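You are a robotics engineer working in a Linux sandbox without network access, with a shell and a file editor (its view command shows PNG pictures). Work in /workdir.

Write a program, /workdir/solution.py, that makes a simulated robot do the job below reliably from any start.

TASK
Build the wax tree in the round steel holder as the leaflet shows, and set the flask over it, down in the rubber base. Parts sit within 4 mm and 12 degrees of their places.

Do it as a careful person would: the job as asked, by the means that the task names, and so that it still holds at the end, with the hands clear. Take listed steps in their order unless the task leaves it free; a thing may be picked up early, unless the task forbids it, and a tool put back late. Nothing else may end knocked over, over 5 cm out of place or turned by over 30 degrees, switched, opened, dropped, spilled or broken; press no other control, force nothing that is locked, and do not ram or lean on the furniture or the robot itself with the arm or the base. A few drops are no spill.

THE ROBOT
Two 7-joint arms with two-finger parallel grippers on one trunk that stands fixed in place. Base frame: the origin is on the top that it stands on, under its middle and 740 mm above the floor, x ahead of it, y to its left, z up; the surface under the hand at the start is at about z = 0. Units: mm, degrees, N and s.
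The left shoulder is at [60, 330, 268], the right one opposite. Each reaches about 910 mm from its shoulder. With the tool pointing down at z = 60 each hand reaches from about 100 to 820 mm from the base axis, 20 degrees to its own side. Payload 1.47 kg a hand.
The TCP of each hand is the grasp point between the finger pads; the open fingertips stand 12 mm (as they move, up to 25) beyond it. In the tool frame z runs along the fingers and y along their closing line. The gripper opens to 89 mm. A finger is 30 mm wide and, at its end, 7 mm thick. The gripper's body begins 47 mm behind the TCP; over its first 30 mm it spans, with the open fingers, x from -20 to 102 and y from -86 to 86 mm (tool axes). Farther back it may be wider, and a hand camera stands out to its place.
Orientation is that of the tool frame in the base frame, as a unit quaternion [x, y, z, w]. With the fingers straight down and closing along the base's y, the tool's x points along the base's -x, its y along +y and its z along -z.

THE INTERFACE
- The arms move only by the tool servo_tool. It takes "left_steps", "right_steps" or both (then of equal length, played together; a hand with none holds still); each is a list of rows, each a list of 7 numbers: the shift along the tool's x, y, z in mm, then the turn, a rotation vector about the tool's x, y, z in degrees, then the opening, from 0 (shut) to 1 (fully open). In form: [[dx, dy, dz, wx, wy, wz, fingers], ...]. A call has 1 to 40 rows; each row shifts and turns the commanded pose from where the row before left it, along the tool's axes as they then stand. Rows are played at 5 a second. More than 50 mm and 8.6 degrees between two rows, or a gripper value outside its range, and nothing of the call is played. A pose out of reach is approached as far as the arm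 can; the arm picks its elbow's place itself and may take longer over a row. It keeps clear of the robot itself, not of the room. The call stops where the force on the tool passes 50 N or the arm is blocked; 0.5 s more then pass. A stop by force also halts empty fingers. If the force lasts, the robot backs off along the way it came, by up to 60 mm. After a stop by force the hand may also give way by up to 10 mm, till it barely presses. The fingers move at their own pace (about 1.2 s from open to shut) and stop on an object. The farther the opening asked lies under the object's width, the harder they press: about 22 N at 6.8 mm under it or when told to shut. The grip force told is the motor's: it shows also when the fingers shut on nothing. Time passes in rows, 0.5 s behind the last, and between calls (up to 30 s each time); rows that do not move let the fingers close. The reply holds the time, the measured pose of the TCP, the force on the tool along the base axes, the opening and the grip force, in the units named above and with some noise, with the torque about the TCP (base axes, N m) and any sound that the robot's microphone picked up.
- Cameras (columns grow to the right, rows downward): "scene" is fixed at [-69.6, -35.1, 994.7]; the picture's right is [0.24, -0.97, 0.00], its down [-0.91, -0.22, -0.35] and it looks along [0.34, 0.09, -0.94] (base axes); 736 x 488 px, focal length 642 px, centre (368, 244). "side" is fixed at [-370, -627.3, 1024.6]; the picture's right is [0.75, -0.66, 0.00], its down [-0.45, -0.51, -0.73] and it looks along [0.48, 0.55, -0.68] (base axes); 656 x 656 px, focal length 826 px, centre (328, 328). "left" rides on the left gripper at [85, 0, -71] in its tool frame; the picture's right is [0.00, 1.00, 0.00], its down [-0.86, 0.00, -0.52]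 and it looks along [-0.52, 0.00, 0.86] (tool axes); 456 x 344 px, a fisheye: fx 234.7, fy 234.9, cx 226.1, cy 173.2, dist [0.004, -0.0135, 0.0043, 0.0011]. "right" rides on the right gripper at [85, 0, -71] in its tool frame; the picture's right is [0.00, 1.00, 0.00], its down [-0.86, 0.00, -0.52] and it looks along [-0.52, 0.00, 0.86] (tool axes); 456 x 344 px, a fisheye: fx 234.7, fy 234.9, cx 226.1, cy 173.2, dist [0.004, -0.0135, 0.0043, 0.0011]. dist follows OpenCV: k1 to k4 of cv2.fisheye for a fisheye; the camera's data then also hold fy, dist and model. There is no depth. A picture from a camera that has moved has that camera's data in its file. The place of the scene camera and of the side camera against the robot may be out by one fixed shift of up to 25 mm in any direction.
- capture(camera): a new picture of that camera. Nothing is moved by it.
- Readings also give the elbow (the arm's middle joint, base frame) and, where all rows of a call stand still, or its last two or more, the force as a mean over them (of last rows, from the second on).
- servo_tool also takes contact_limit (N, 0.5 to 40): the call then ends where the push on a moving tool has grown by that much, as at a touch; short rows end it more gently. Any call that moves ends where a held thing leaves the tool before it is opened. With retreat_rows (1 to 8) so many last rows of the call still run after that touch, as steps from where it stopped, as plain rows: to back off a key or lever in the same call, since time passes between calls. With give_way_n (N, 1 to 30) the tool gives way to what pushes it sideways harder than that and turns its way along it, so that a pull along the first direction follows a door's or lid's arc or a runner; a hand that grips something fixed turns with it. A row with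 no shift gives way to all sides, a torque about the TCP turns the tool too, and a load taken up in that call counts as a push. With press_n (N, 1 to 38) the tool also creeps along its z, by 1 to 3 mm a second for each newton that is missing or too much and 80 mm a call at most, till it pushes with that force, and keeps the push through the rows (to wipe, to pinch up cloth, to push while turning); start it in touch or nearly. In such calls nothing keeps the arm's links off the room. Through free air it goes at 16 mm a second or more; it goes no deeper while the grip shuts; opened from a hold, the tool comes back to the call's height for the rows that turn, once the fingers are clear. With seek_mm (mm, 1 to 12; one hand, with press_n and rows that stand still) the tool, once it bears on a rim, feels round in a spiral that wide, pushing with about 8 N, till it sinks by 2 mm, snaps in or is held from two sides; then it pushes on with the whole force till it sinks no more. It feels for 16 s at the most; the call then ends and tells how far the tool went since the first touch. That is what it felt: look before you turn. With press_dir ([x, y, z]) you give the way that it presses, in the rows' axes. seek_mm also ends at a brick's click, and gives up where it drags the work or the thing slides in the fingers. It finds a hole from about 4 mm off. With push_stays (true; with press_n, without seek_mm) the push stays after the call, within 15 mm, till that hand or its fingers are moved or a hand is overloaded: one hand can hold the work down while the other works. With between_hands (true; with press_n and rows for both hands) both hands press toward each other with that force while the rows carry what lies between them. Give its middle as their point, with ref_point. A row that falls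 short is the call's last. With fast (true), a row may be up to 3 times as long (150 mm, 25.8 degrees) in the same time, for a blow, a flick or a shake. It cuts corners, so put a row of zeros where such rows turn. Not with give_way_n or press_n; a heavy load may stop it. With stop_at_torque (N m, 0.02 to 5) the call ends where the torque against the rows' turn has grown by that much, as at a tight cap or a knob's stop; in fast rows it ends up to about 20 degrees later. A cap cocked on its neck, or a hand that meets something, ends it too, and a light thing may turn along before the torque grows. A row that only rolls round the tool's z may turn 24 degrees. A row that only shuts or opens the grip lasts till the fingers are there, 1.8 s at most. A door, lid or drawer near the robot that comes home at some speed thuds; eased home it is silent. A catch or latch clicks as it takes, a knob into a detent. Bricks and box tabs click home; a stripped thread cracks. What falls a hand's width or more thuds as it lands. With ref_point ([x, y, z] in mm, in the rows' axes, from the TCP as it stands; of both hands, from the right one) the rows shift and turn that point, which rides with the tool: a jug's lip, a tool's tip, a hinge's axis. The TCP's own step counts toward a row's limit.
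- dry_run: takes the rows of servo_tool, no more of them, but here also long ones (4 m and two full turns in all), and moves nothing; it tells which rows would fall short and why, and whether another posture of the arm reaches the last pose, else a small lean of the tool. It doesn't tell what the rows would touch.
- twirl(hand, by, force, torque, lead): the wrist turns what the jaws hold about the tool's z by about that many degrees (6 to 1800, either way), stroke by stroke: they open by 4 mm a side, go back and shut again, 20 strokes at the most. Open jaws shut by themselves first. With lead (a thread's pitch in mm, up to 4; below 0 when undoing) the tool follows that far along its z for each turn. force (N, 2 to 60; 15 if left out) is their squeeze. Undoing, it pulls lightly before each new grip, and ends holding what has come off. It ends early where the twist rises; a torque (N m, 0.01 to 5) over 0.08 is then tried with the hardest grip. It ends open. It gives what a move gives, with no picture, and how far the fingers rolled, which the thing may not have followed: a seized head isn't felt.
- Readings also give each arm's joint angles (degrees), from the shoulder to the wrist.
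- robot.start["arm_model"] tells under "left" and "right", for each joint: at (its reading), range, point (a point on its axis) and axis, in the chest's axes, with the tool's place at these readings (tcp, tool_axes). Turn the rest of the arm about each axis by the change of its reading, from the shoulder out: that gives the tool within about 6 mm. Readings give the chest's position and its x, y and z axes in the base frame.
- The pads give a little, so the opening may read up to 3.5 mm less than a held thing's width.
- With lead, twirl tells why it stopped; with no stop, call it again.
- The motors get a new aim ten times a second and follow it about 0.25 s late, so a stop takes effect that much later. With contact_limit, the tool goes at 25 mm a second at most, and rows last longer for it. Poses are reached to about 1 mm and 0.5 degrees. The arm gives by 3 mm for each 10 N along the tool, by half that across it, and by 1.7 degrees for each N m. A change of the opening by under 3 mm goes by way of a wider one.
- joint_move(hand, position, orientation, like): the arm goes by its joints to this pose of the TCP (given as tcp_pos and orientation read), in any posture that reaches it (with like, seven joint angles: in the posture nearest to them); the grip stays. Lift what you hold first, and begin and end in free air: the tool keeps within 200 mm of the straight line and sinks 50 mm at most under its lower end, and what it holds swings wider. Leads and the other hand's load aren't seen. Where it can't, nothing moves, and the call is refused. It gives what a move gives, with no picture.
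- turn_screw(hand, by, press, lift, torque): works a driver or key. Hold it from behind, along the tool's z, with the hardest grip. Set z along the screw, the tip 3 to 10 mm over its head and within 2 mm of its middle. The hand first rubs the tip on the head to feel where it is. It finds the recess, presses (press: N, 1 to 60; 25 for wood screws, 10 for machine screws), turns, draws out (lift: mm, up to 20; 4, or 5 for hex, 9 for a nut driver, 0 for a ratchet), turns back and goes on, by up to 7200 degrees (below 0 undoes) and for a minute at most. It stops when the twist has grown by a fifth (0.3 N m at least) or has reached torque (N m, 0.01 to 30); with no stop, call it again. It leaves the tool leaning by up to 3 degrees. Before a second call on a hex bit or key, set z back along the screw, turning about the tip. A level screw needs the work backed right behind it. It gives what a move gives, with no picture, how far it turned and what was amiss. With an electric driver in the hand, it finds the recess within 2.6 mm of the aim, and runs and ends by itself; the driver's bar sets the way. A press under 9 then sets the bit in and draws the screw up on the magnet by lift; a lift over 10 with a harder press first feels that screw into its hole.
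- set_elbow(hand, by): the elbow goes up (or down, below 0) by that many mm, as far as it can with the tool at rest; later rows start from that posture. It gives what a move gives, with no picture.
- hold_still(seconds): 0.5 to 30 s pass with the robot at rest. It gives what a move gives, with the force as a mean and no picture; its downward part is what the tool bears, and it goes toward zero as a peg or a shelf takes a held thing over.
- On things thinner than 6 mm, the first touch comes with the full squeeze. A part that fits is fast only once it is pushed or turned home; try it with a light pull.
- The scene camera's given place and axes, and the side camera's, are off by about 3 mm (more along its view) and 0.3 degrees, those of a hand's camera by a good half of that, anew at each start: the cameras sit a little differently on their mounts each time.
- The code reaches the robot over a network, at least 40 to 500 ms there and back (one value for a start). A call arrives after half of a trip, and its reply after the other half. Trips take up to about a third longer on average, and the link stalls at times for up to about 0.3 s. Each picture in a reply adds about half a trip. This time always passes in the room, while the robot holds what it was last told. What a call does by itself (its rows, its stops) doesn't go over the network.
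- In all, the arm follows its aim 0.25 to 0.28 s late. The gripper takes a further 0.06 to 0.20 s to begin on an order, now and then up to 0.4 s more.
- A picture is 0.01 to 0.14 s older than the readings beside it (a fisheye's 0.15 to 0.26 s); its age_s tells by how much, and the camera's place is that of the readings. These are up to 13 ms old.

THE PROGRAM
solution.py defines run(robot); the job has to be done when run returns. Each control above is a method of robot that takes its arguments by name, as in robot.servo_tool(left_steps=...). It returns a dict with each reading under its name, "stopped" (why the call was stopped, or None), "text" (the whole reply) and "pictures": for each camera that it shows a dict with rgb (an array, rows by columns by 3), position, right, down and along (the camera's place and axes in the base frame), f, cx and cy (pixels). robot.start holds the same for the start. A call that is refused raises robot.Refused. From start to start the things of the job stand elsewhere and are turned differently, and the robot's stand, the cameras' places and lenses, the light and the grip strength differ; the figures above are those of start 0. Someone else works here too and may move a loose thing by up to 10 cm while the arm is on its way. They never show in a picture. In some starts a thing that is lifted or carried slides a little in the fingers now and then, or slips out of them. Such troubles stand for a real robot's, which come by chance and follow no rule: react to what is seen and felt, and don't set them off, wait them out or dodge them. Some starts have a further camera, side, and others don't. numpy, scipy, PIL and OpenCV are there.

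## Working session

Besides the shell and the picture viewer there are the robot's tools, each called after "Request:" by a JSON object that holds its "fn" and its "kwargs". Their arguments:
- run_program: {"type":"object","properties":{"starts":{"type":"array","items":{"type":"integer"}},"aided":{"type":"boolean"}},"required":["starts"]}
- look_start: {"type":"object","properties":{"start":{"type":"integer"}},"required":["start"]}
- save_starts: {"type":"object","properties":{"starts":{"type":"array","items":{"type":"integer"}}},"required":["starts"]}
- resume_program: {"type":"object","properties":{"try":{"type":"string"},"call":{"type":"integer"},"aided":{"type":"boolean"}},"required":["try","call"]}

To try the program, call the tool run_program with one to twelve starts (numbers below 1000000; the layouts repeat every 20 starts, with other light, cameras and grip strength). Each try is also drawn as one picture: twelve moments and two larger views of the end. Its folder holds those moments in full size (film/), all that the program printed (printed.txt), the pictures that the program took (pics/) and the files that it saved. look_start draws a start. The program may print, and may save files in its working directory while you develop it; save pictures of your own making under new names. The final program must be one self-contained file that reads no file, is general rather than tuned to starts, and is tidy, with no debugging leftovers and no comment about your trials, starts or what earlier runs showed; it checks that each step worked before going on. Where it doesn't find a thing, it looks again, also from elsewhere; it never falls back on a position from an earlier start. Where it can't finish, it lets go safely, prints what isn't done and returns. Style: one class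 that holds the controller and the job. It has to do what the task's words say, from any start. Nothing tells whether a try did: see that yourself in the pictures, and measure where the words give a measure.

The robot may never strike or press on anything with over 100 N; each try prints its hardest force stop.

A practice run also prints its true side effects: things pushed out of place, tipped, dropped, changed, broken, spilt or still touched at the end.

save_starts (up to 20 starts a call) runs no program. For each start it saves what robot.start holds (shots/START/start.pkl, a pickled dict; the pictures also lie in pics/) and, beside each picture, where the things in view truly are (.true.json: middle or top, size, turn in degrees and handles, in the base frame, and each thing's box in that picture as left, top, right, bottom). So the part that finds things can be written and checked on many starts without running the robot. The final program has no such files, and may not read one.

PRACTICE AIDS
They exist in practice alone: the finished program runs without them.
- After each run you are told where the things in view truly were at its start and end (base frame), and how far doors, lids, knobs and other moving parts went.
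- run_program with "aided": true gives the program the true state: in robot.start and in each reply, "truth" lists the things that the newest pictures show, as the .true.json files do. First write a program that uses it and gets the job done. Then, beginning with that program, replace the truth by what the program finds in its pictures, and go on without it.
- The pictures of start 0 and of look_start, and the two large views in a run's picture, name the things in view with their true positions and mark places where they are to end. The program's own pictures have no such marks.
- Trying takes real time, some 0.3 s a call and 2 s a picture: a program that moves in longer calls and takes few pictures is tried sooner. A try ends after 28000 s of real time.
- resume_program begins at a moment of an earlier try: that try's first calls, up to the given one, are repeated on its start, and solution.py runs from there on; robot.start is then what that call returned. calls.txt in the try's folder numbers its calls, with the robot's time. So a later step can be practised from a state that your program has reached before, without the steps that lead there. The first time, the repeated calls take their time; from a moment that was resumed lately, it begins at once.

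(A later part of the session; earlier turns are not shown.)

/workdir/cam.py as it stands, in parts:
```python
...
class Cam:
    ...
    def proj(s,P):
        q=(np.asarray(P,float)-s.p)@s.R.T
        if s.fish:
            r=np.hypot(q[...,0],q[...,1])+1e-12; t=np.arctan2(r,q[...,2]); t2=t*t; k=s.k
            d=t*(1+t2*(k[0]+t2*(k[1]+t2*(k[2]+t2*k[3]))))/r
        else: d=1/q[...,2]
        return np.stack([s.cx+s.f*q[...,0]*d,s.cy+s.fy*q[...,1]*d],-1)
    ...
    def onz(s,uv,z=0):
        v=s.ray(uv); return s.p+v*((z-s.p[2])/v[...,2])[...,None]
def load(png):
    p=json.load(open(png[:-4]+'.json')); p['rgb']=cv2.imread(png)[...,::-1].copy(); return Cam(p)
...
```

```bash
cd /workdir; cat > base.py <<'E'
import numpy as np, cv2, json, pickle
from scipy.spatial.transform import Rotation as Rot
DOWN=np.diag([-1.,1,-1])
def rz(a): return Rot.from_euler('z',a,degrees=True).as_matrix()
def ry(a): return Rot.from_euler('y',a,degrees=True).as_matrix()
def rx(a): return Rot.from_euler('x',a,degrees=True).as_matrix()
class B:
    def __init__(s,robot):
        s.r=robot; s.last=robot.start; s.g={h:s.last[h+'_gripper_width']/89 for h in('left','right')}
        s.g={h:min(1,v) for h,v in s.g.items()}
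    def pose(s,h):
        return np.array(s.last[h+'_tcp_pos']),Rot.from_quat(s.last[h+'_orientation']).as_matrix()
    def rows(s,h,p,R,g=None,step=40,turn=8):
        p0,R0=s.pose(h); p=np.array(p,float)
        w=Rot.from_matrix(R0.T@R).as_rotvec()
        n=int(max(1,np.ceil(np.linalg.norm(p-p0)/step),np.ceil(np.degrees(np.linalg.norm(w))/turn)))
        if g is not None: s.g[h]=g
        rows=[];Rc=R0
        for i in range(n):
            rows.append([*(Rc.T@(p-p0)/n),*np.degrees(w/n),s.g[h]]); Rc=Rc@Rot.from_rotvec(w/n).as_matrix()
        return [[float(x) for x in r] for r in rows]
    def move(s,h,p,R,g=None,step=40,turn=8,still=0,**kw):
        rows=s.rows(h,p,R,g,step,turn)+[[0,0,0,0,0,0,s.g[h]]]*still
        s.last=s.r.servo_tool(**{h+'_steps':rows},**kw)
        q,Q=s.pose(h)
        print(h,'t',s.last['time_s'],'to',np.round(p,1),'err',np.round(q-p,1),np.round(np.degrees(Rot.from_matrix(Q@R.T).as_rotvec()),2),'F',s.last[h+'_wrist_force'],'w',s.last[h+'_gripper_width'],s.last[h+'_gripper_force'],s.last['stopped'],list(s.last['pictures']))
        return s.last
    def cap(s,c):
        r=s.r.capture(camera=c); return r
E
cat > ex.py <<'E'
def run(robot):
    b=B(robot)
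    b.move('left',[350,300,330],DOWN)
    print(b.last['text'])
    R=ry(-27)@DOWN
    n=np.array([-.85,0,.53]); up=np.array([.53,0,.85])
    for row in (0.5,1.5,2.5):
        for col in (range(4) if row!=1.5 else range(3,-1,-1)):
            c=np.array([545-col*0-0,-210+105*col,0])+up*row*88+np.array([-col*5,0,0])
            cam=c+n*160-up*25
            p=cam-R@np.array([85,0,-71])
            p[2]=max(p[2],50)
            b.move('right',p,R)
            r=b.cap('right')
    print(r['text'], r.keys())
E
cat base.py ex.py > solution.py
```

```text
(no output)
```

Request:
{"fn": "run_program", "kwargs": {"starts": [0], "aided": true}}

```text
start 0: the program ran to its end; ended at 28 s after 25 calls; force stops 0; side effects: none; picture: runs/002_start0/film.png
truly, at the start (base frame, mm): rubber sprue base middle [404.0, -260.0, 10.0], turned -164.0 degrees; short wax trunk middle [214.0, -45.0, 14.0], turned -148.0 degrees; wax runner middle [462.0, -31.0, 9.0], turned 81.0 degrees; green signet pattern middle [168.0, 325.0, 4.0], turned 110.0 degrees; green signet pattern middle [354.0, 339.0, 4.0], turned -20.0 degrees; green signet pattern middle [322.0, 253.0, 4.0], turned 27.0 degrees; green signet pattern middle [377.0, -53.0, 8.0], turned 16.0 degrees; green signet pattern middle [302.0, 71.0, 4.0], turned -19.0 degrees; long wax trunk middle [255.0, -149.0, 23.0], turned -2.0 degrees; wax runner middle [273.0, -306.0, 9.0], turned 119.0 degrees; blue band pattern middle [231.0, 224.0, 25.0], turned -6.0 degrees; blue band pattern middle [227.0, 185.0, 25.0], turned -6.0 degrees; blue band pattern middle [223.0, 145.0, 25.0], turned -6.0 degrees; blue band pattern middle [218.0, 105.0, 25.0], turned -6.0 degrees; blue band pattern middle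 [214.0, 65.0, 25.0], turned -6.0 degrees; purple heart pattern middle [320.0, -87.0, 22.0], turned 112.0 degrees
truly, at the end (base frame, mm): rubber sprue base middle [404.0, -260.0, 10.0], turned -164.0 degrees; short wax trunk middle [214.0, -45.0, 14.0], turned -148.0 degrees; wax runner middle [462.0, -31.0, 9.0], turned 81.0 degrees; green signet pattern middle [168.0, 325.0, 4.0], turned 110.0 degrees; green signet pattern middle [354.0, 339.0, 4.0], turned -20.0 degrees; green signet pattern middle [322.0, 253.0, 4.0], turned 27.0 degrees; green signet pattern middle [377.0, -53.0, 8.0], turned 16.0 degrees; green signet pattern middle [302.0, 71.0, 4.0], turned -19.0 degrees; long wax trunk middle [255.0, -149.0, 23.0], turned -2.0 degrees; wax runner middle [273.0, -306.0, 9.0], turned 119.0 degrees; blue band pattern middle [231.0, 224.0, 25.0], turned -6.0 degrees; blue band pattern middle [227.0, 185.0, 25.0], turned -6.0 degrees; blue band pattern middle [223.0, 145.0, 25.0], turned -6.0 degrees; blue band pattern middle [218.0, 105.0, 25.0], turned -6.0 degrees; blue band pattern middle [214.0, 65.0, 25.0], turned -6.0 degrees; purple heart pattern middle [320.0, -87.0, 22.0], turned 112.0 degrees
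e is now the measured one []
time_s: 2.1
left_tcp_pos: [371.6, 149.4, 311.4]
left_orientation: [0.002, 1.0, 0.0, 0.001]
left_wrist_force: [0.3, 0.1, 0.0]
left_moment: [-0.01, 0.03, -0.01]
left_gripper_width: 88.5
left_gripper_force: 0.0
left_joint angles: [36.4, -23.3, -5.1, 125.9, -2.1, 77.3, -148.0]
left_elbow: [8.2, 370.4, 558.1]
right_tcp_pos: [371.6, -276.3, 345.0]
right_orientation: [0.0, 1.0, 0.0, 0.001]
right_wrist_force: [0.5, 0.6, -0.4]
right_moment: [-0.01, 0.0, 0.0]
right_gripper_width: 89.2
right_gripper_force: 0.1
right_joint angles: [72.8, -47.3, -39.6, 124.7, -28.1, 94.5, -138.9]
right_elbow: [34.9, -518.2, 495.3]
left joints allow a turn about the tool's z of: [30.0, -360.0]
the left forearm leant on something, up to 46 N
chest position: [-0.0, 0.2, 268.0]
chest axes: [[1.0, 0.0, 0.0], [0.0, 1.0, 0.0], [0.0, 0.0, 1.0]]
hardest press of base, trunk or arm so far: 40 N
stops so far: 1
stopped in row 3 (left hand): the arm was blocked (forearm on something outside); the commanded pose is now the measured one
right t 4.7 to [ 527.  -210.    76.3] err [ 0.3  1.2 -2.5] [ 0.05  0.07 -0.22] F [0.7, 0.3, -0.3] w 89.2 0.0 None []
right t 6.6 to [ 522.  -105.    76.3] err [ 0.4 -2.4  2. ] [-0.03  0.07  0.11] F [0.2, 0.1, -0.4] w 89.2 0.0 None []
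right t 8.5 to [517.    0.   76.3] err [-1.4  1.2  1.4] [-0.03  0.07  0.11] F [0.6, 0.0, 0.6] w 89.2 0.0 None []
right t 10.1 to [512.  105.   76.3] err [  0.7 -52.    0.4] [-0.05  0.07  0.22] F [0.2, -0.4, -1.3] w 89.2 0.1 None []
right t 11.7 to [558.7 105.  151.1] err [-45.7 -52.1 -74.2] [0.06 0.07 0.25] F [-0.7, 0.4, -0.3] w 89.2 0.0 None []
right t 13.5 to [563.7   0.  151.1] err [ 0.4 -0.4 -0.1] [-0.03 -0.07 -0.36] F [-0.1, -0.4, 0.7] w 89.2 0.2 None []
right t 15.5 to [ 568.7 -105.   151.1] err [-0.6 -1.1 -0.6] [-0.11 -0.18 -0.03] F [-0.6, 0.6, 0.5] w 89.2 0.1 None []
right t 17.4 to [ 573.7 -210.   151.1] err [-0.2  1.8  0.1] [0.28 0.18 0.3 ] F [0.4, -0.2, 0.1] w 89.2 0.1 None []
right t 19.4 to [ 620.3 -210.   225.9] err [0.7 1.6 0.8] [-0.2   0.04 -0.17] F [-0.6, -0.2, 0.8] w 89.2 0.0 None []
right t 21.9 to [ 615.3 -105.   225.9] err [ 1.8 -0.8 -1.3] [-0.17 -0.07 -0.28] F [0.0, -0.9, -0.8] w 89.2 0.2 None []
right t 24.6 to [610.3   0.  225.9] err [-1.1  2.2 -0.8] [ 0.31 -0.18  0.19] F [0.4, 0.0, 0.0] w 89.2 0.1 None []
right t 27.3 to [605.3 105.  225.9] err [  0.9 -17.1  -0.8] [0.   0.07 0.  ] F [-0.3, 0.6, 0.1] w 89.2 0.0 None []
taken dict_keys(['stopped', 'text', 'taken', 'truth', 'pictures'])
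```

```bash
cd /workdir; ls runs/002_start0 runs/002_start0/pics; head -c 1500 runs/002_start0/printed.txt; cat runs/002_start0/calls.txt | head; python3 -c "
from cam import *
import glob
fs=sorted(glob.glob('runs/002_start0/pics/*_right.png'))
print(fs)
ims=[cv2.imread(f)[::-1,::-1] for f in fs[-12:]]
cv2.imwrite('v/l.png',np.vstack([np.hstack(ims[i:i+4]) for i in (0,4,8)]))
"
```

```text
runs/002_start0:
calls.txt
film
film.png
pics
printed.txt
solution.py

runs/002_start0/pics:
000_left.json
000_left.png
000_right.json
000_right.png
000_scene.json
000_scene.png
000_side.json
000_side.png
003_right.json
003_right.png
006_right.json
006_right.png
008_right.json
008_right.png
010_right.json
010_right.png
013_right.json
013_right.png
015_right.json
015_right.png
017_right.json
017_right.png
020_right.json
020_right.png
022_right.json
022_right.png
025_right.json
025_right.png
027_right.json
027_right.png
030_right.json
030_right.png
left t 2.1 to [350 300 330] err [  21.6 -150.6  -18.6] [ 0.   -0.11 -0.23] F [0.3, 0.1, 0.0] w 88.5 0.0 stopped in row 3 (left hand): the arm was blocked (forearm on something outside); the commanded pose is now the measured one []
time_s: 2.1
left_tcp_pos: [371.6, 149.4, 311.4]
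left_orientation: [0.002, 1.0, 0.0, 0.001]
left_wrist_force: [0.3, 0.1, 0.0]
left_moment: [-0.01, 0.03, -0.01]
left_gripper_width: 88.5
left_gripper_force: 0.0
left_joint angles: [36.4, -23.3, -5.1, 125.9, -2.1, 77.3, -148.0]
left_elbow: [8.2, 370.4, 558.1]
right_tcp_pos: [371.6, -276.3, 345.0]
right_orientation: [0.0, 1.0, 0.0, 0.001]
right_wrist_force: [0.5, 0.6, -0.4]
right_moment: [-0.01, 0.0, 0.0]
right_gripper_width: 89.2
right_gripper_force: 0.1
right_joint angles: [72.8, -47.3, -39.6, 124.7, -28.1, 94.5, -138.9]
right_elbow: [34.9, -518.2, 495.3]
left joints allow a turn about the tool's z of: [30.0, -360.0]
the left forearm leant on something, up to 46 N
chest position: [-0.0, 0.2, 268.0]
chest axes: [[1.0, 0.0, 0.0], [0.0, 1.0, 0.0], [0.0, 0.0, 1.0]]
hardest press of base, trunk or arm so far: 40 N
stops so far: 1
stopped in row 3 (left hand): the arm was blocked (forearm on something outside); the commanded pose is now the measured one
right t 4.7 to [ 527.  -210.    76.3] err [ 0.3  1.2 -2.5] [ 0.05  0.07 -0.22] F [0.7, 0.3, -0.3] w 89.2 0.0 None []
right t 6.6 to [ 522.  -105.    76.3] err [ 0.4 -2.4  2. ] [-0.03  0.07  0.11] F [0.2, 0.1, -0.4] w 89.2 0.0 None []
right t 8.5 to [517.    01 2.1 s servo_tool
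2 4.7 s servo_tool
3 5.0 s capture
4 6.6 s servo_tool
5 6.9 s capture
6 8.5 s servo_tool
7 8.8 s capture
8 10.1 s servo_tool
9 10.4 s capture
10 11.7 s servo_tool
['runs/002_start0/pics/000_right.png', 'runs/002_start0/pics/003_right.png', 'runs/002_start0/pics/006_right.png', 'runs/002_start0/pics/008_right.png', 'runs/002_start0/pics/010_right.png', 'runs/002_start0/pics/013_right.png', 'runs/002_start0/pics/015_right.png', 'runs/002_start0/pics/017_right.png', 'runs/002_start0/pics/020_right.png', 'runs/002_start0/pics/022_right.png', 'runs/002_start0/pics/025_right.png', 'runs/002_start0/pics/027_right.png', 'runs/002_start0/pics/030_right.png']
```

View /workdir/v/l.png

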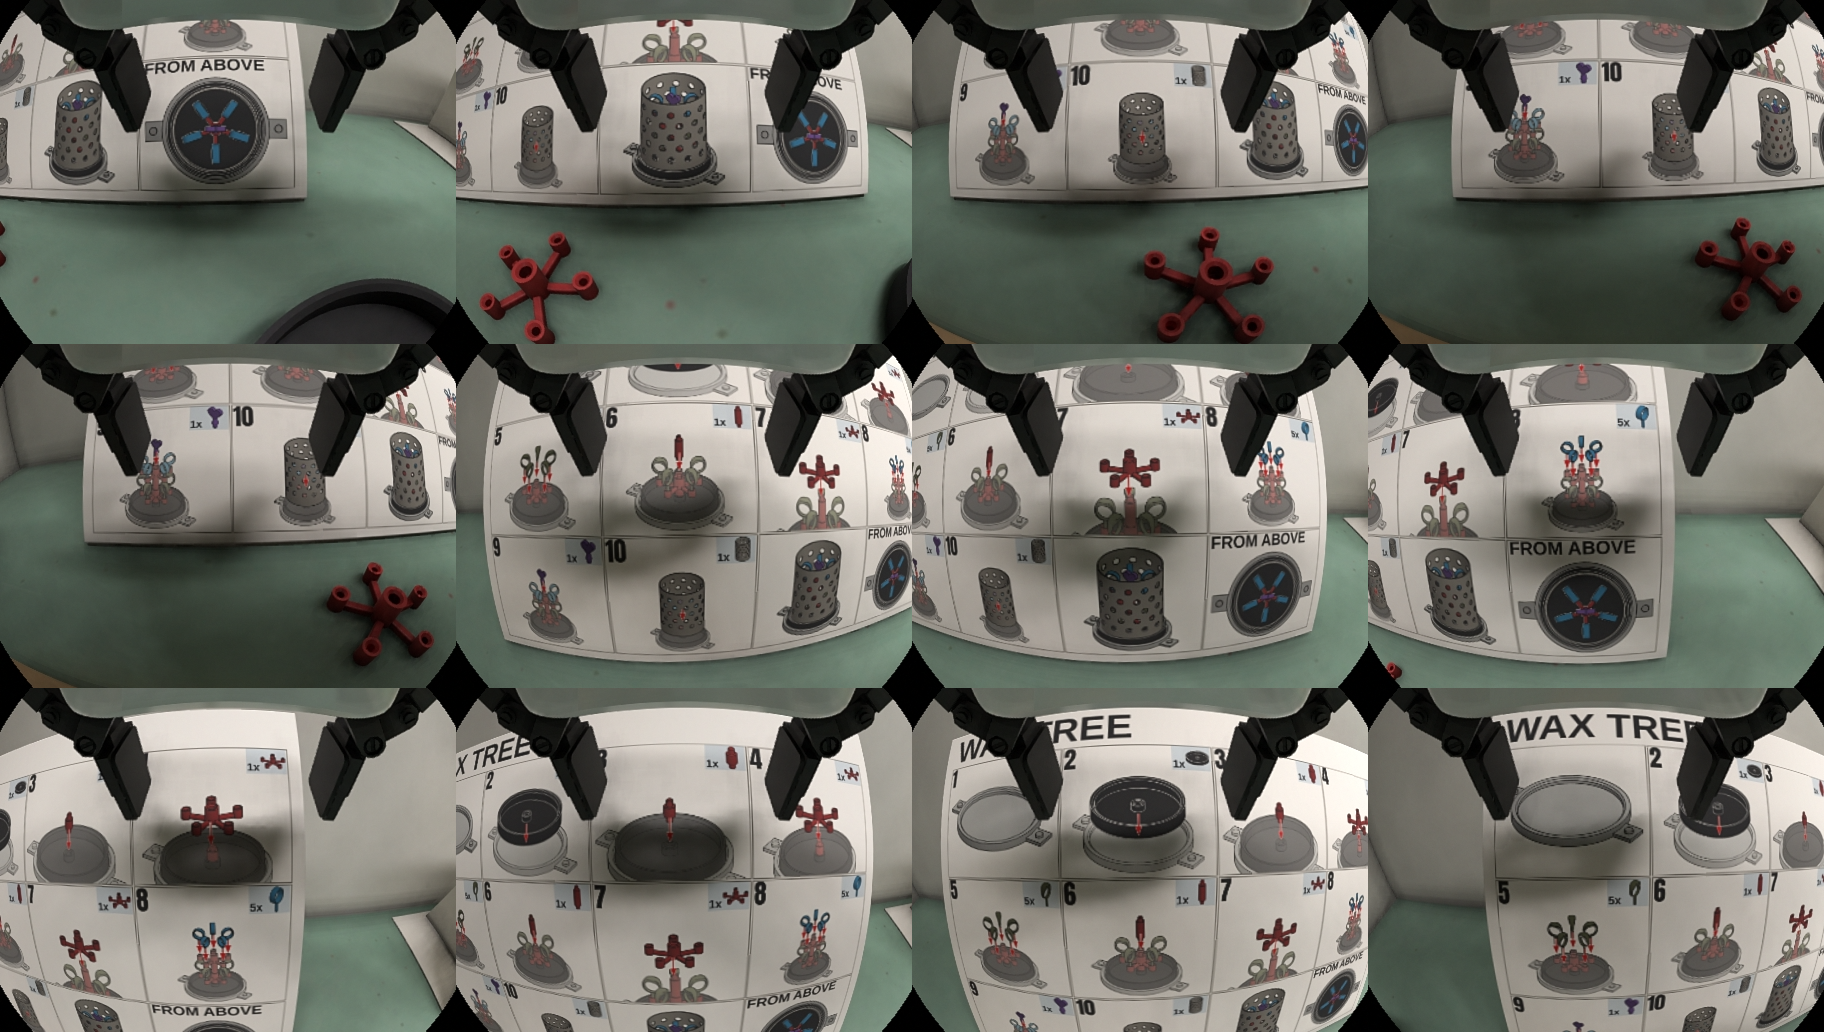

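```bash
cd /workdir; python3 -c "
from cam import *
import glob
fs=sorted(glob.glob('runs/002_start0/pics/*_right.png'))[-12:]
ims=[cv2.imread(f)[::-1,::-1] for f in fs]
def crop(i,x,y,r=75):
    im=ims[i][max(0,y-r):y+r,x-r:x+r]; im=cv2.resize(im,(600,600),interpolation=cv2.INTER_LANCZOS4)
    return np.clip((im/255.)**0.75*255*1.1,0,255).astype(np.uint8)
L=[crop(0,215,128),crop(8,212,135),crop(11,205,272,60),crop(6,218,135,60),crop(7,214,130,60),crop(3,162,135,55)]
cv2.imwrite('v/l.png',np.vstack([np.hstack(L[:3]),np.hstack(L[3:])]))
"
```

```text
(no output)
```

View /workdir/v/l.png

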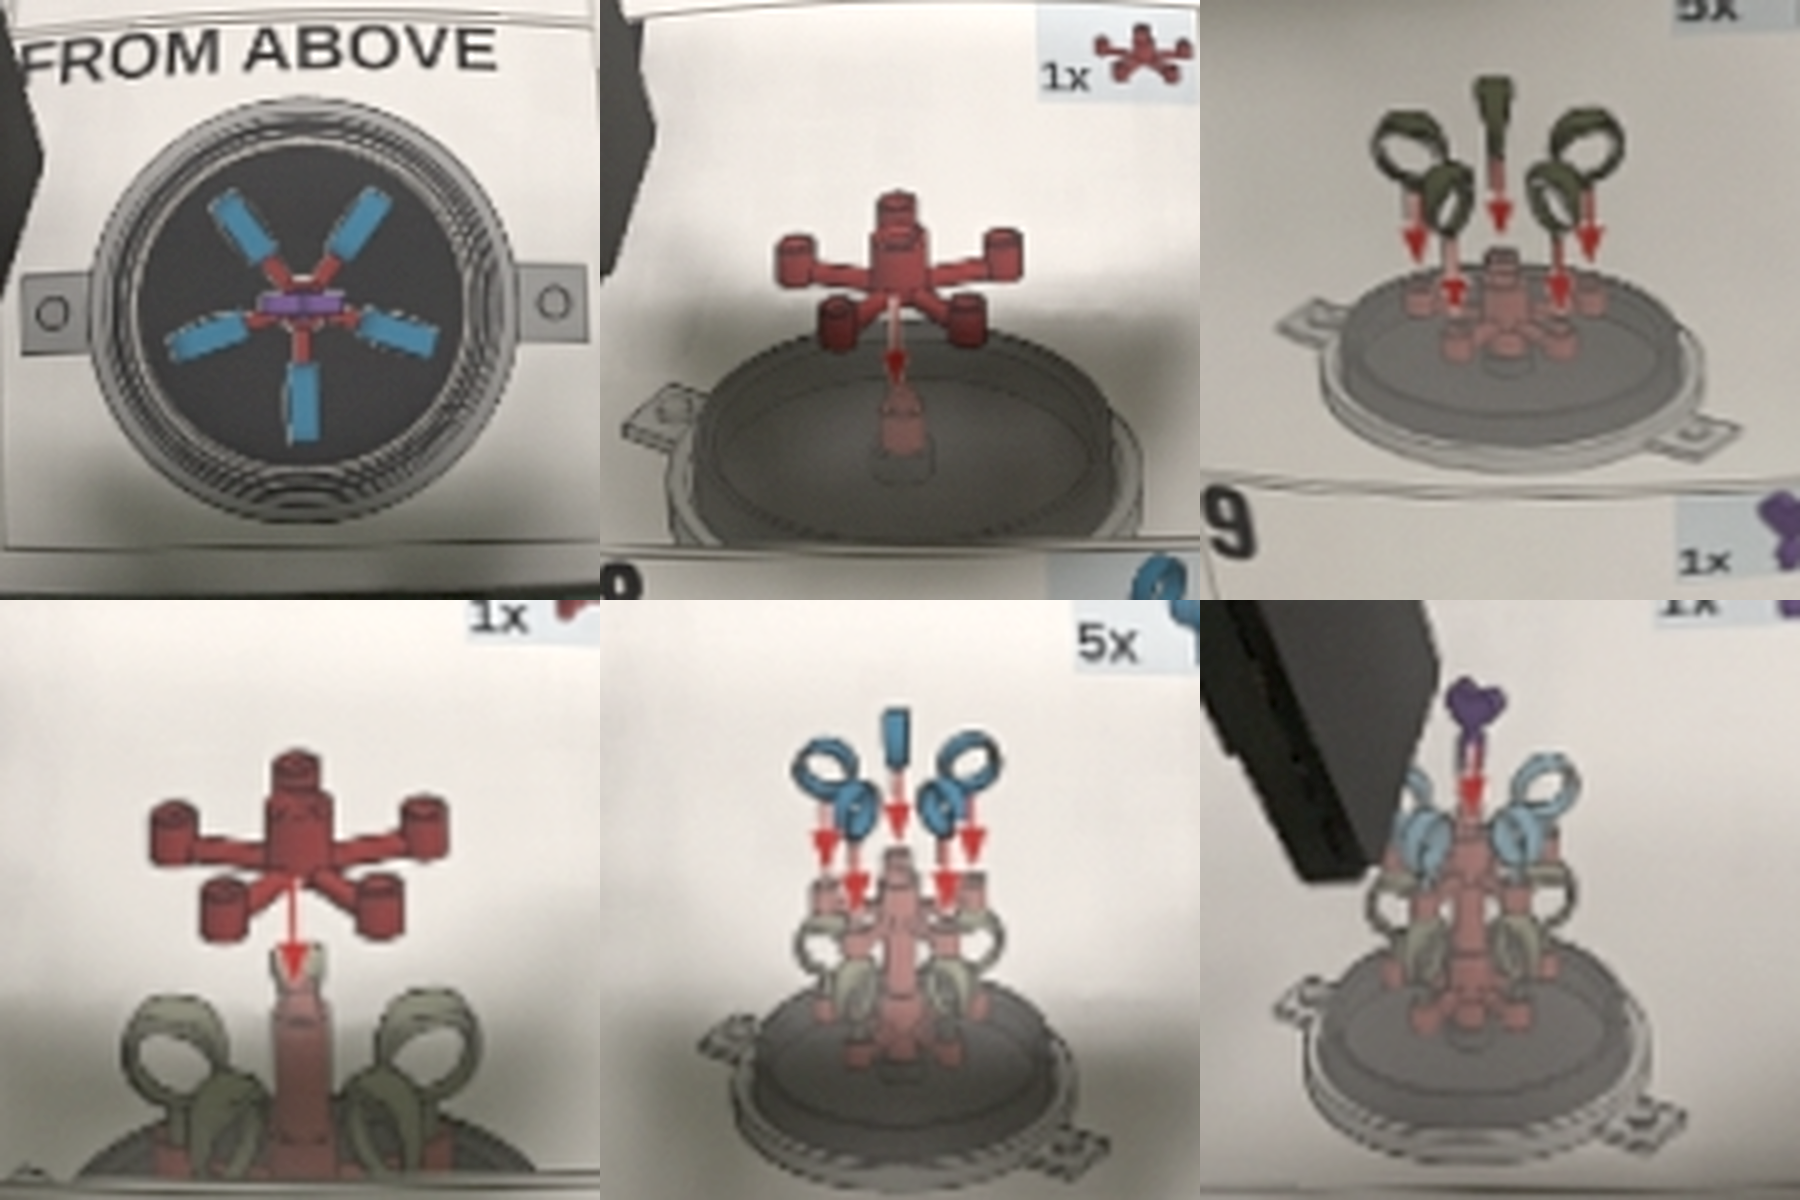

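View /workdir/runs/002_start0/film.png

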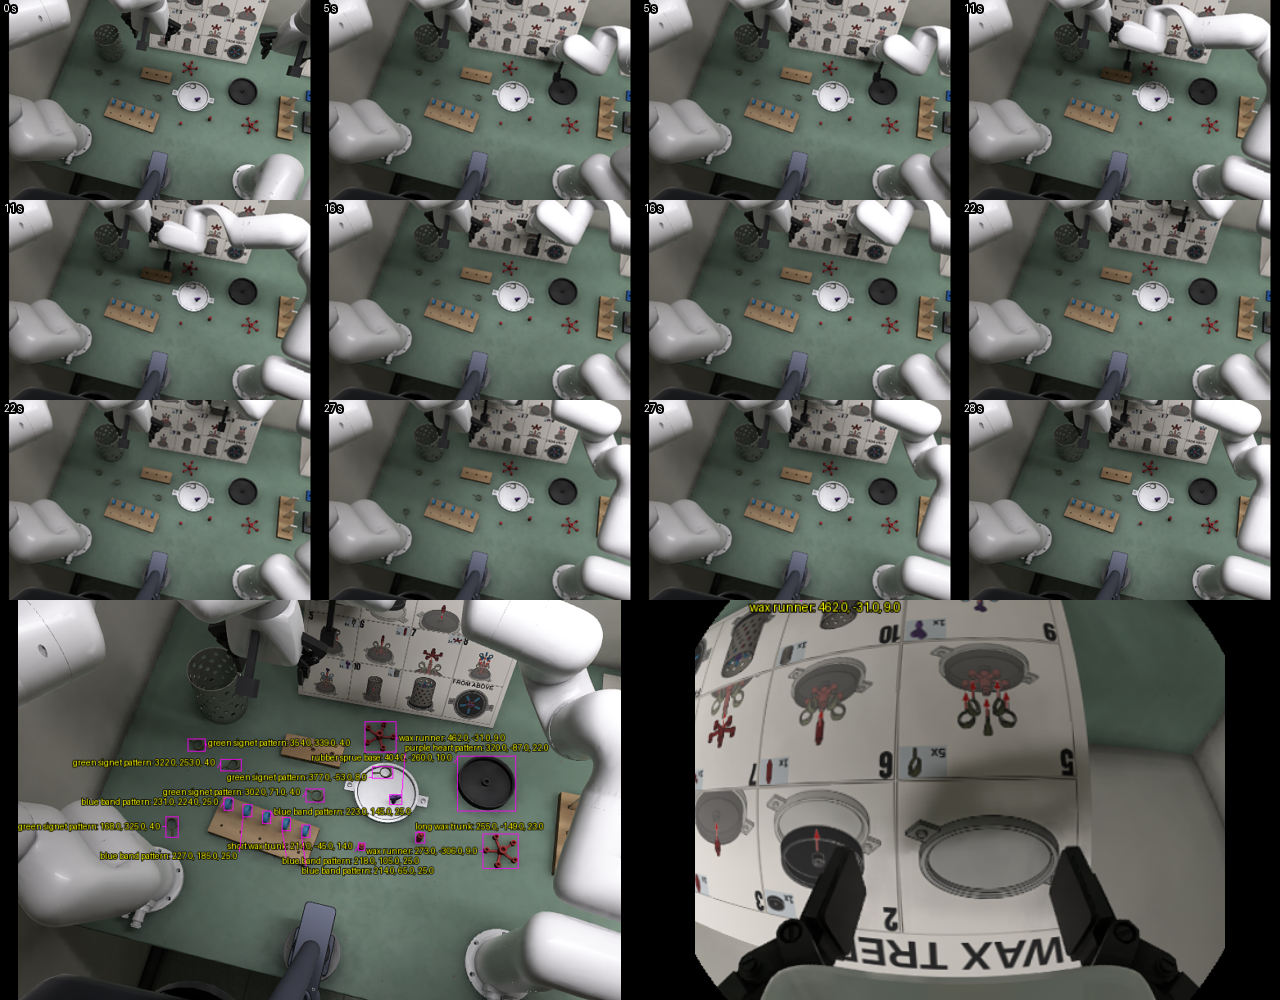

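```bash
cd /workdir; python3 -c "
from cam import *
a=load('shots/0/pics/000_scene.png');b=load('shots/0/pics/000_side.png')
print(a.onz((200,0)),a.onz((101,240)),b.onz((50,347)),b.onz((168,288)),b.onz((380,195)))
print('front',a.onz((60,396)),a.onz((320,460)))
print('back',a.onz((615,63)))
# orthophotos
ims=[]
for s in range(20):
    c=load(f'shots/{s}/pics/000_scene.png')
    X,Y=np.meshgrid(np.arange(800,-200,-2.5),np.arange(700,-450,-2.5),indexing='ij')
    uv=c.proj(np.stack([X,Y,0*X],-1)).astype(np.float32)
    im=cv2.remap(c.rgb[...,::-1],uv[...,0],uv[...,1],cv2.INTER_LINEAR)
    im=np.clip((im/255.)**0.7*255,0,255).astype(np.uint8)
    for y in (400,500,600): cv2.line(im,(int((700-y)/2.5),0),(int((700-y)/2.5),400),(0,0,255),1)
    for x in (0,500): cv2.line(im,(0,int((800-x)/2.5)),(500,int((800-x)/2.5)),(0,0,255),1)
    cv2.putText(im,str(s),(400,390),0,1,(0,255,255),2)
    ims.append(im)
cv2.imwrite('v/l.png',np.vstack([np.hstack(ims[i:i+4]) for i in range(0,20,4)]))
"
```

```text
[709.11441266 493.0273877    0.        ] [196.92360504 487.96522375   0.        ] [-48.00011499 498.21947541   0.        ] [200.88158218 498.84410043   0.        ] [731.44507257 462.22741838   0.        ]
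front [-5.59595044e+01  4.50907840e+02 -1.13686838e-13] [-49.91556325  42.47539298   0.        ]
back [ 7.55700741e+02 -3.03022113e+02 -1.13686838e-13]
```

View /workdir/v/l.png

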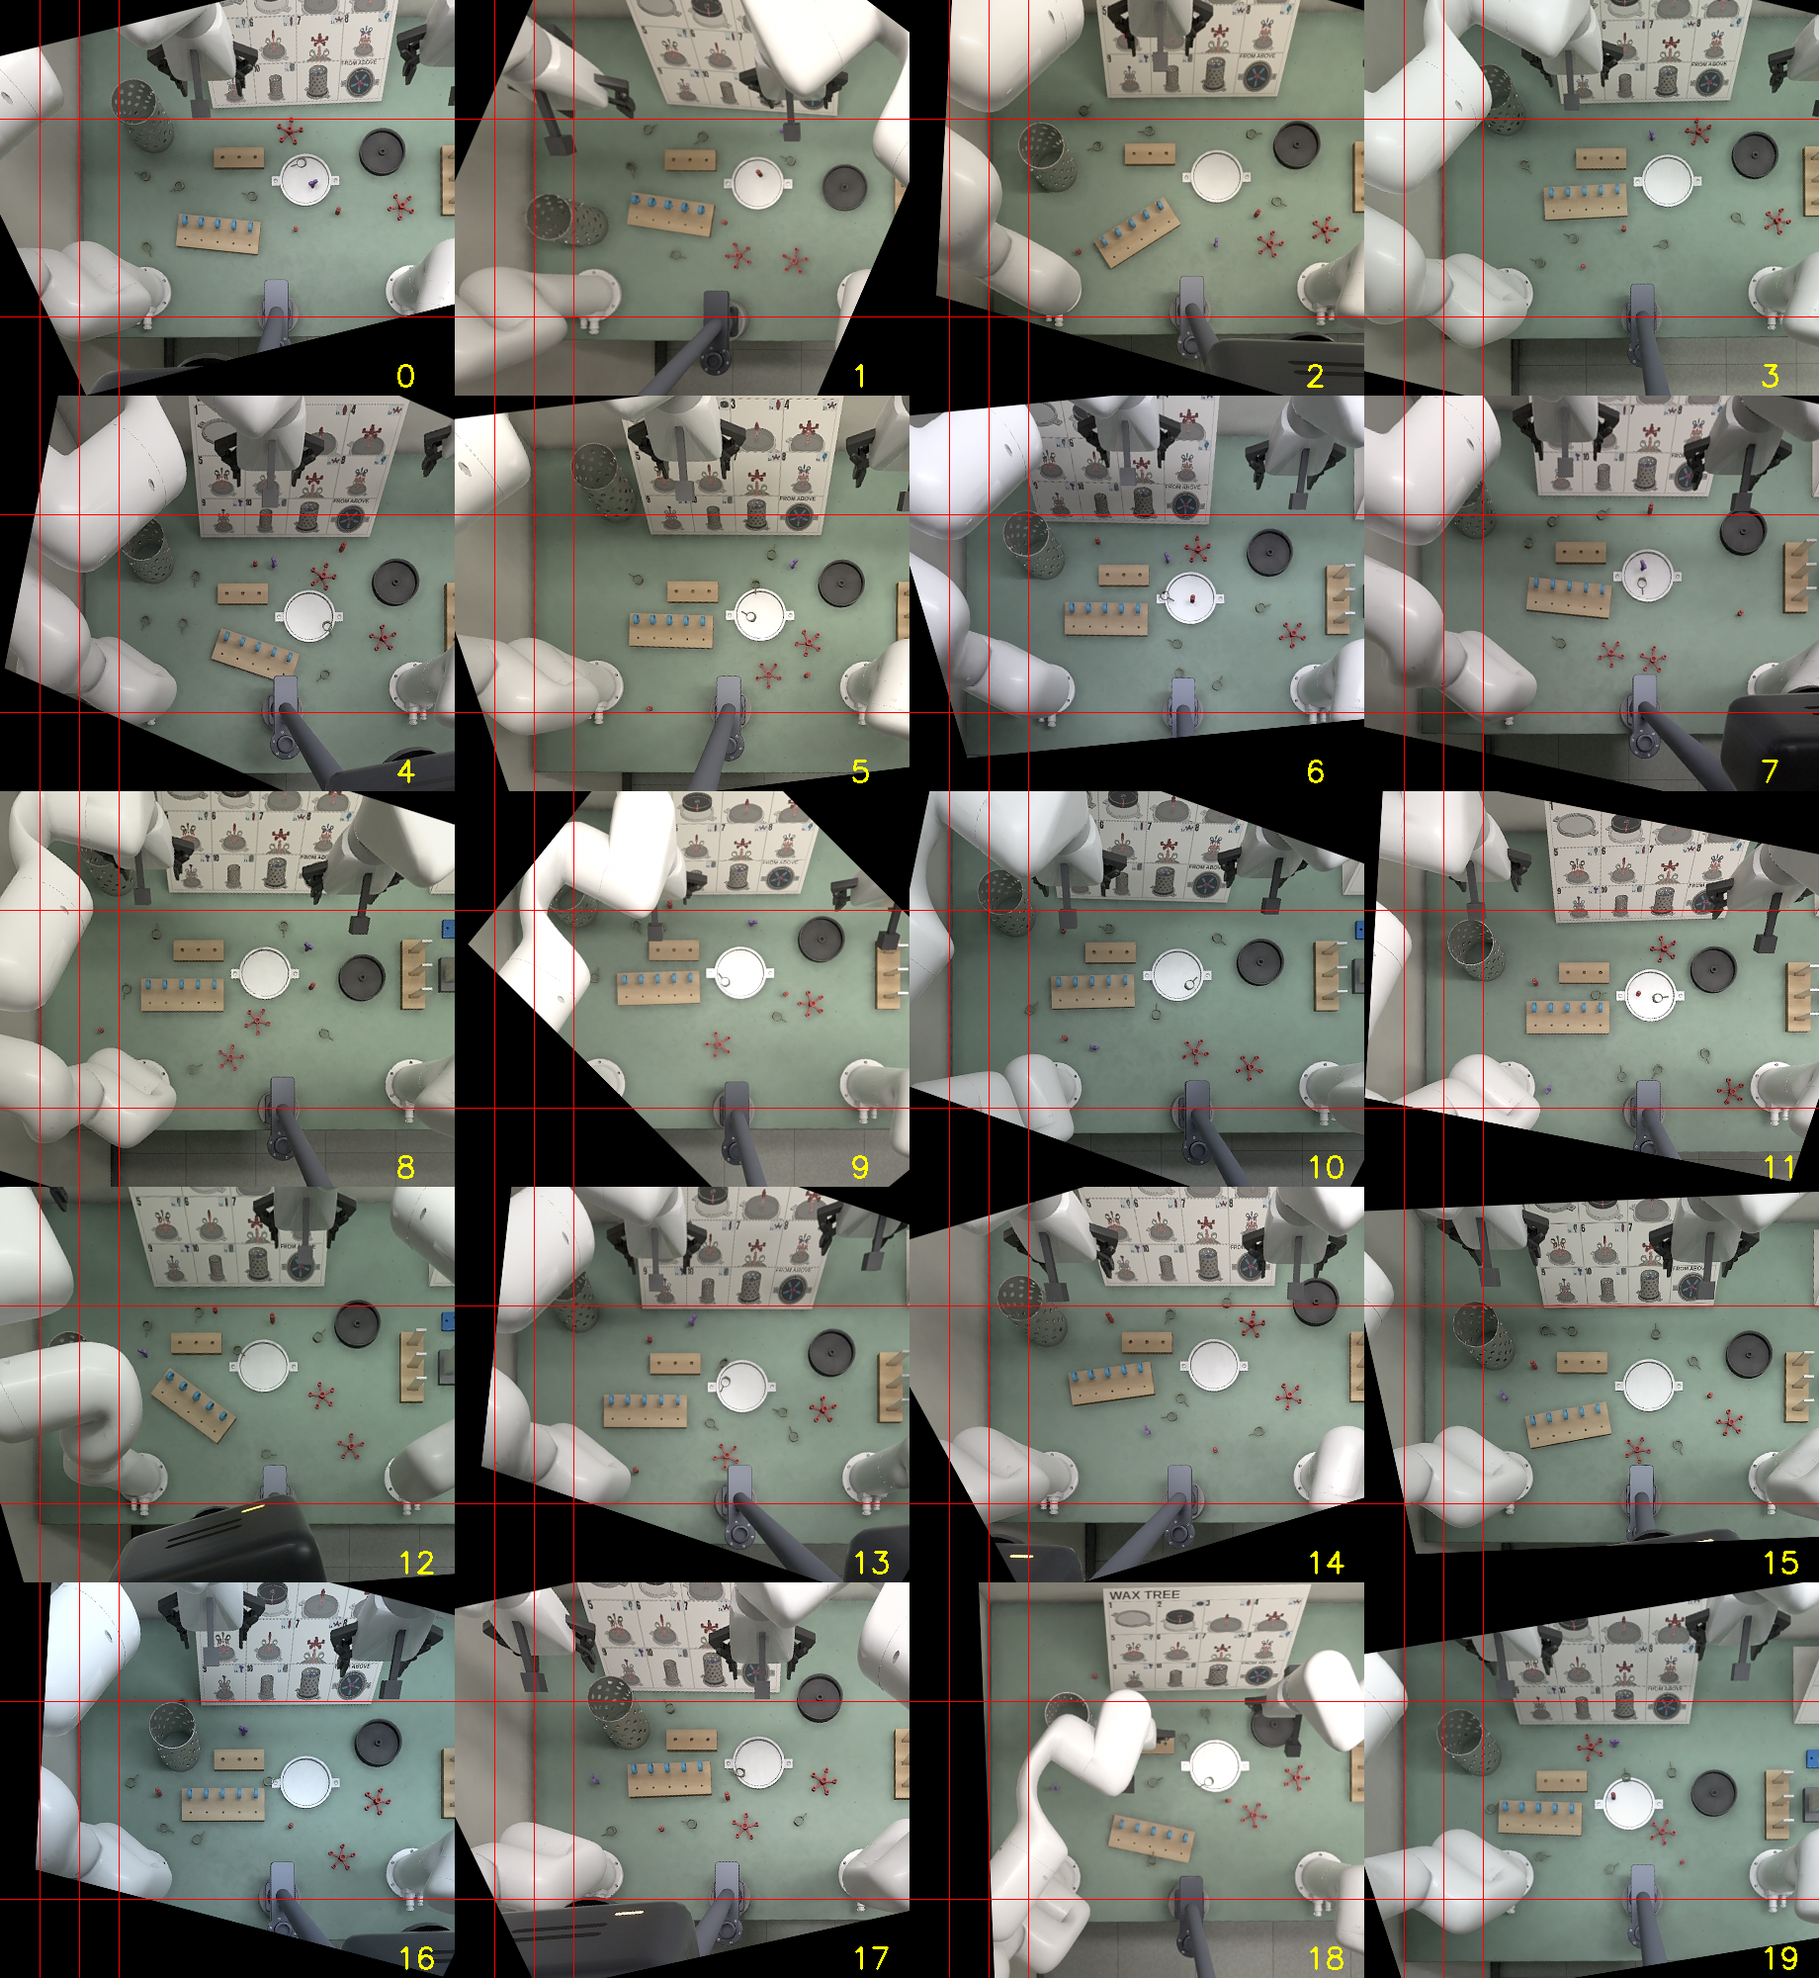

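```bash
cd /workdir; cat > kin0.py <<'E'
import numpy as np, pickle, cv2
from cam import *
from scipy.spatial.transform import Rotation as Rot
def frames(m,q,chest=np.array([0,0,268.])):
    R=np.eye(3);t=chest.copy();out=[]
    for i in range(7):
        a=np.array(m['axis'][i]);a/=np.linalg.norm(a);p=np.array(m['point'][i])
        Ri=Rot.from_rotvec(a*np.radians(q[i]-m['at'][i])).as_matrix()
        t=t+R@(p-Ri@p);R=R@Ri;out.append((R.copy(),t.copy()))
    return out
if __name__=='__main__':
  np.set_printoptions(precision=2,suppress=True)
  for s in (0,12):
    d=pickle.load(open(f'shots/{s}/start.pkl','rb'))
    for h in ('left','right'):
        m=d['arm_model'][h];F=frames(m,np.zeros(7))
        print(h)
        for i,(R,t) in enumerate(F): print(R@np.array(m['point'][i])+t,R@np.array(m['axis'][i]))
        print(R@np.array(m['tcp'])+t,R@np.array(m['tool_axes']).T)
  for s in range(20):
    d=pickle.load(open(f'shots/{s}/start.pkl','rb'))
    print(s,[np.array(d[h+'_tcp_pos'])-np.array(d['arm_model'][h]['tcp'])-[0,0,268] for h in ('left','right')], d['right_joint angles'])
E
python3 kin0.py
```

```text
left
[ 60. 330. 268.] [ 0.  0. -1.]
[ 60. 330. 268.] [-0.  1.  0.]
[ 59.97 329.99 561.  ] [ 0. -0. -1.]
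[112.53 329.98 561.  ] [-0.  1.  0.]
[ 35.   329.99 903.43] [ 0.  0. -1.]
[ 35.   329.99 903.43] [-0.  1.  0.]
[ -40.99  329.99 1000.43] [ 0.  0. -1.]
[ -41.02  330.06 1150.23] [[-1.  0. -0.]
 [-0. -1. -0.]
 [-0. -0.  1.]]
right
[  60. -330.  268.] [0. 0. 1.]
[  60. -330.  268.] [0. 1. 0.]
[  60.03 -329.98  561.08] [0. 0. 1.]
[ 112.53 -330.    561.04] [0. 1. 0.]
[  35.11 -330.02  903.55] [ 0. -0.  1.]
[  35.11 -330.02  903.55] [0. 1. 0.]
[ -40.95 -330.04 1000.51] [ 0. -0.  1.]
[ -41.02 -330.04 1150.31] [[-1. -0.  0.]
 [ 0. -1. -0.]
 [ 0. -0.  1.]]
left
[ 60. 330. 268.] [ 0.  0. -1.]
[ 60. 330. 268.] [0. 1. 0.]
[ 60.03 329.97 561.  ] [ 0. -0. -1.]
[112.53 329.92 561.08] [ 0.  1. -0.]
[ 35.06 329.95 903.52] [-0. -0. -1.]
[ 35.06 329.95 903.52] [ 0.  1. -0.]
[ -40.98  329.98 1000.49] [ 0.  0. -1.]
[ -40.98  329.94 1150.29] [[-1. -0. -0.]
 [ 0. -1. -0.]
 [-0. -0.  1.]]
right
[  60. -330.  268.] [0. 0. 1.]
[  60. -330.  268.] [-0.  1.  0.]
[  59.96 -329.96  561.  ] [0. 0. 1.]
[ 112.54 -330.    561.04] [ 0.  1. -0.]
[  35.07 -329.97  903.45] [0. 0. 1.]
[  35.07 -329.97  903.45] [ 0.  1. -0.]
[ -40.99 -329.97 1000.44] [0. 0. 1.]
[ -40.97 -329.98 1150.24] [[-1. -0.  0.]
 [ 0. -1.  0.]
 [ 0.  0.  1.]]
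0 [array([-0.2,  0.3,  0. ]), array([ 0.4,  0.1, -0.1])] [72.8, -47.3, -39.6, 124.7, -28.1, 94.5, -138.9]
1 [array([-0.1,  0.2,  0. ]), array([0. , 0.2, 0. ])] [79.8, -32.1, -48.4, 125.8, -24.0, 77.8, -138.5]
2 [array([-0.1, -0.1, -0.2]), array([ 0.1,  0.3, -0.2])] [68.7, -43.1, -57.7, 128.8, -36.0, 80.0, -153.3]
3 [array([-0.1,  0. ,  0. ]), array([ 0.2,  0.1, -0.3])] [68.9, -34.7, -51.2, 128.9, -27.1, 76.1, -149.7]
4 [array([ 0. ,  0. , -0.1]), array([0.2, 0.3, 0. ])] [72.9, -35.0, -56.8, 129.0, -29.9, 74.2, -149.7]
5 [array([-0.1,  0.1,  0. ]), array([0., 0., 0.])] [71.1, -47.2, -40.1, 128.0, -28.3, 91.3, -139.5]
6 [array([-0.2,  0.1,  0.2]), array([0.2, 0.1, 0. ])] [81.4, -28.0, -51.3, 128.1, -22.7, 71.8, -138.9]
7 [array([0.2, 0. , 0.1]), array([ 0.1, -0.1,  0.1])] [52.4, -19.2, -15.0, 122.9, -5.0, 75.7, -140.6]
8 [array([-0.1, -0.1, -0.1]), array([-0.1,  0. ,  0. ])] [45.0, -13.9, -6.6, 118.8, -1.6, 75.0, -140.9]
9 [array([0. , 0.2, 0. ]), array([0.1, 0.2, 0. ])] [80.1, -33.8, -48.0, 125.2, -24.9, 79.9, -137.9]
10 [array([0. , 0.2, 0. ]), array([ 0.1,  0. , -0.1])] [27.6, -1.5, 4.1, 116.4, 0.1, 65.1, -148.4]
11 [array([-0.1, -0.2,  0.1]), array([-0.1,  0.1,  0. ])] [56.2, -24.1, -19.7, 126.2, -8.1, 76.7, -140.0]
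12 [array([-0.3,  0.2, -0.2]), array([ 0.1,  0.2, -0.1])] [29.3, 1.5, 5.2, 107.9, -0.1, 70.7, -145.4]
13 [array([-0.1,  0.1, -0.1]), array([-0.2,  0.1,  0. ])] [98.4, -30.9, -66.9, 122.6, -29.6, 73.0, -135.8]
14 [array([-0.2, -0.1, -0.2]), array([0.1, 0.1, 0.2])] [77.6, -37.9, -46.9, 128.6, -27.1, 80.5, -137.7]
15 [array([-0.1,  0. , -0.1]), array([-0.1,  0. ,  0. ])] [46.2, -15.3, -8.1, 116.9, -2.2, 78.2, -141.2]
16 [array([-0.1,  0.1,  0. ]), array([-0.1,  0.1, -0.2])] [62.6, -23.6, -24.0, 122.3, -9.5, 79.7, -137.9]
17 [array([0. , 0.1, 0.1]), array([0. , 0.2, 0. ])] [42.8, -13.1, -4.4, 121.5, -1.1, 71.6, -141.2]
18 [array([-0.2,  0.2, -0.1]), array([ 0.1,  0. , -0.1])] [82.8, -22.8, -51.2, 123.5, -18.5, 72.1, -140.3]
19 [array([-0.1,  0.2, -0.3]), array([-0.1, -0.2,  0.1])] [83.3, -18.6, -51.0, 120.1, -15.0, 72.4, -141.5]
```

```bash
cd /workdir; cat > ov.py <<'E'
from kin0 import *
import sys
# spheres in the zero pose, relative to the shoulder, y towards the arm's own side (outward)
def caps(link,a,b,r,n=3): return [(link,np.array(a)+(np.array(b)-np.array(a))*t,r) for t in np.linspace(0,1,n)]
S=caps(0,(0,0,-240),(0,0,0),55,5)+caps(0,(0,0,0),(0,0,0),55,1)
S+=caps(1,(0,-90,0),(0,-90,60),52,2)+caps(1,(0,0,130),(0,0,180),50,2)
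S+=caps(2,(52.5,0,293),(0,0,200),48,3)
S+=caps(3,(52.5,85,293),(-25,85,330),48,2)+caps(3,(-25,60,370),(-25,0,440),45,2)
S+=caps(4,(-25,0,470),(-25,0,510),45,2)+caps(4,(-25,-60,570),(-25,-60,635),35,2)
S+=caps(5,(-25,0,635),(-101,0,635),45,2)+caps(5,(-101,0,635),(-101,0,710),42,2)
def spheres(d,h,q=None):
    m=d['arm_model'][h]; sg=1 if h=='left' else -1
    F0=frames(m,np.zeros(7));F=frames(m,d[h+'_joint angles'] if q is None else q);out=[]
    for l,p,r in S:
        P=np.array([60+p[0],sg*(330+p[1]),268+p[2]])
        loc=F0[l][0].T@(P-F0[l][1]); out.append((F[l][0]@loc+F[l][1],r,l))
    return out
if __name__=='__main__':
  ims=[]
  for a in sys.argv[1:]:
    s,n=a.split(':')
    d=pickle.load(open(f'shots/{s}/start.pkl','rb'));c=Cam(d['pictures'][n]);im=c.rgb[...,::-1].copy()
    for h in ('left','right'):
        for P,r,l in spheres(d,h):
            z=(P-c.p)@c.R[2]
            if z<100: continue
            u=c.proj(P); cv2.circle(im,tuple(int(v) for v in u),int(r*c.f/z),[(0,0,255),(0,200,0),(255,0,0),(255,0,255),(0,200,200),(200,200,0)][l],1,cv2.LINE_AA)
    o=np.zeros((656,736,3),np.uint8);o[:im.shape[0],:im.shape[1]]=im;ims.append(o)
  cv2.imwrite('v/l.png',np.vstack([np.hstack(ims[i:i+2]) for i in range(0,len(ims),2)]))
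E
python3 ov.py 0:side 8:scene 8:side 18:scene
```

```text
(no output)
```

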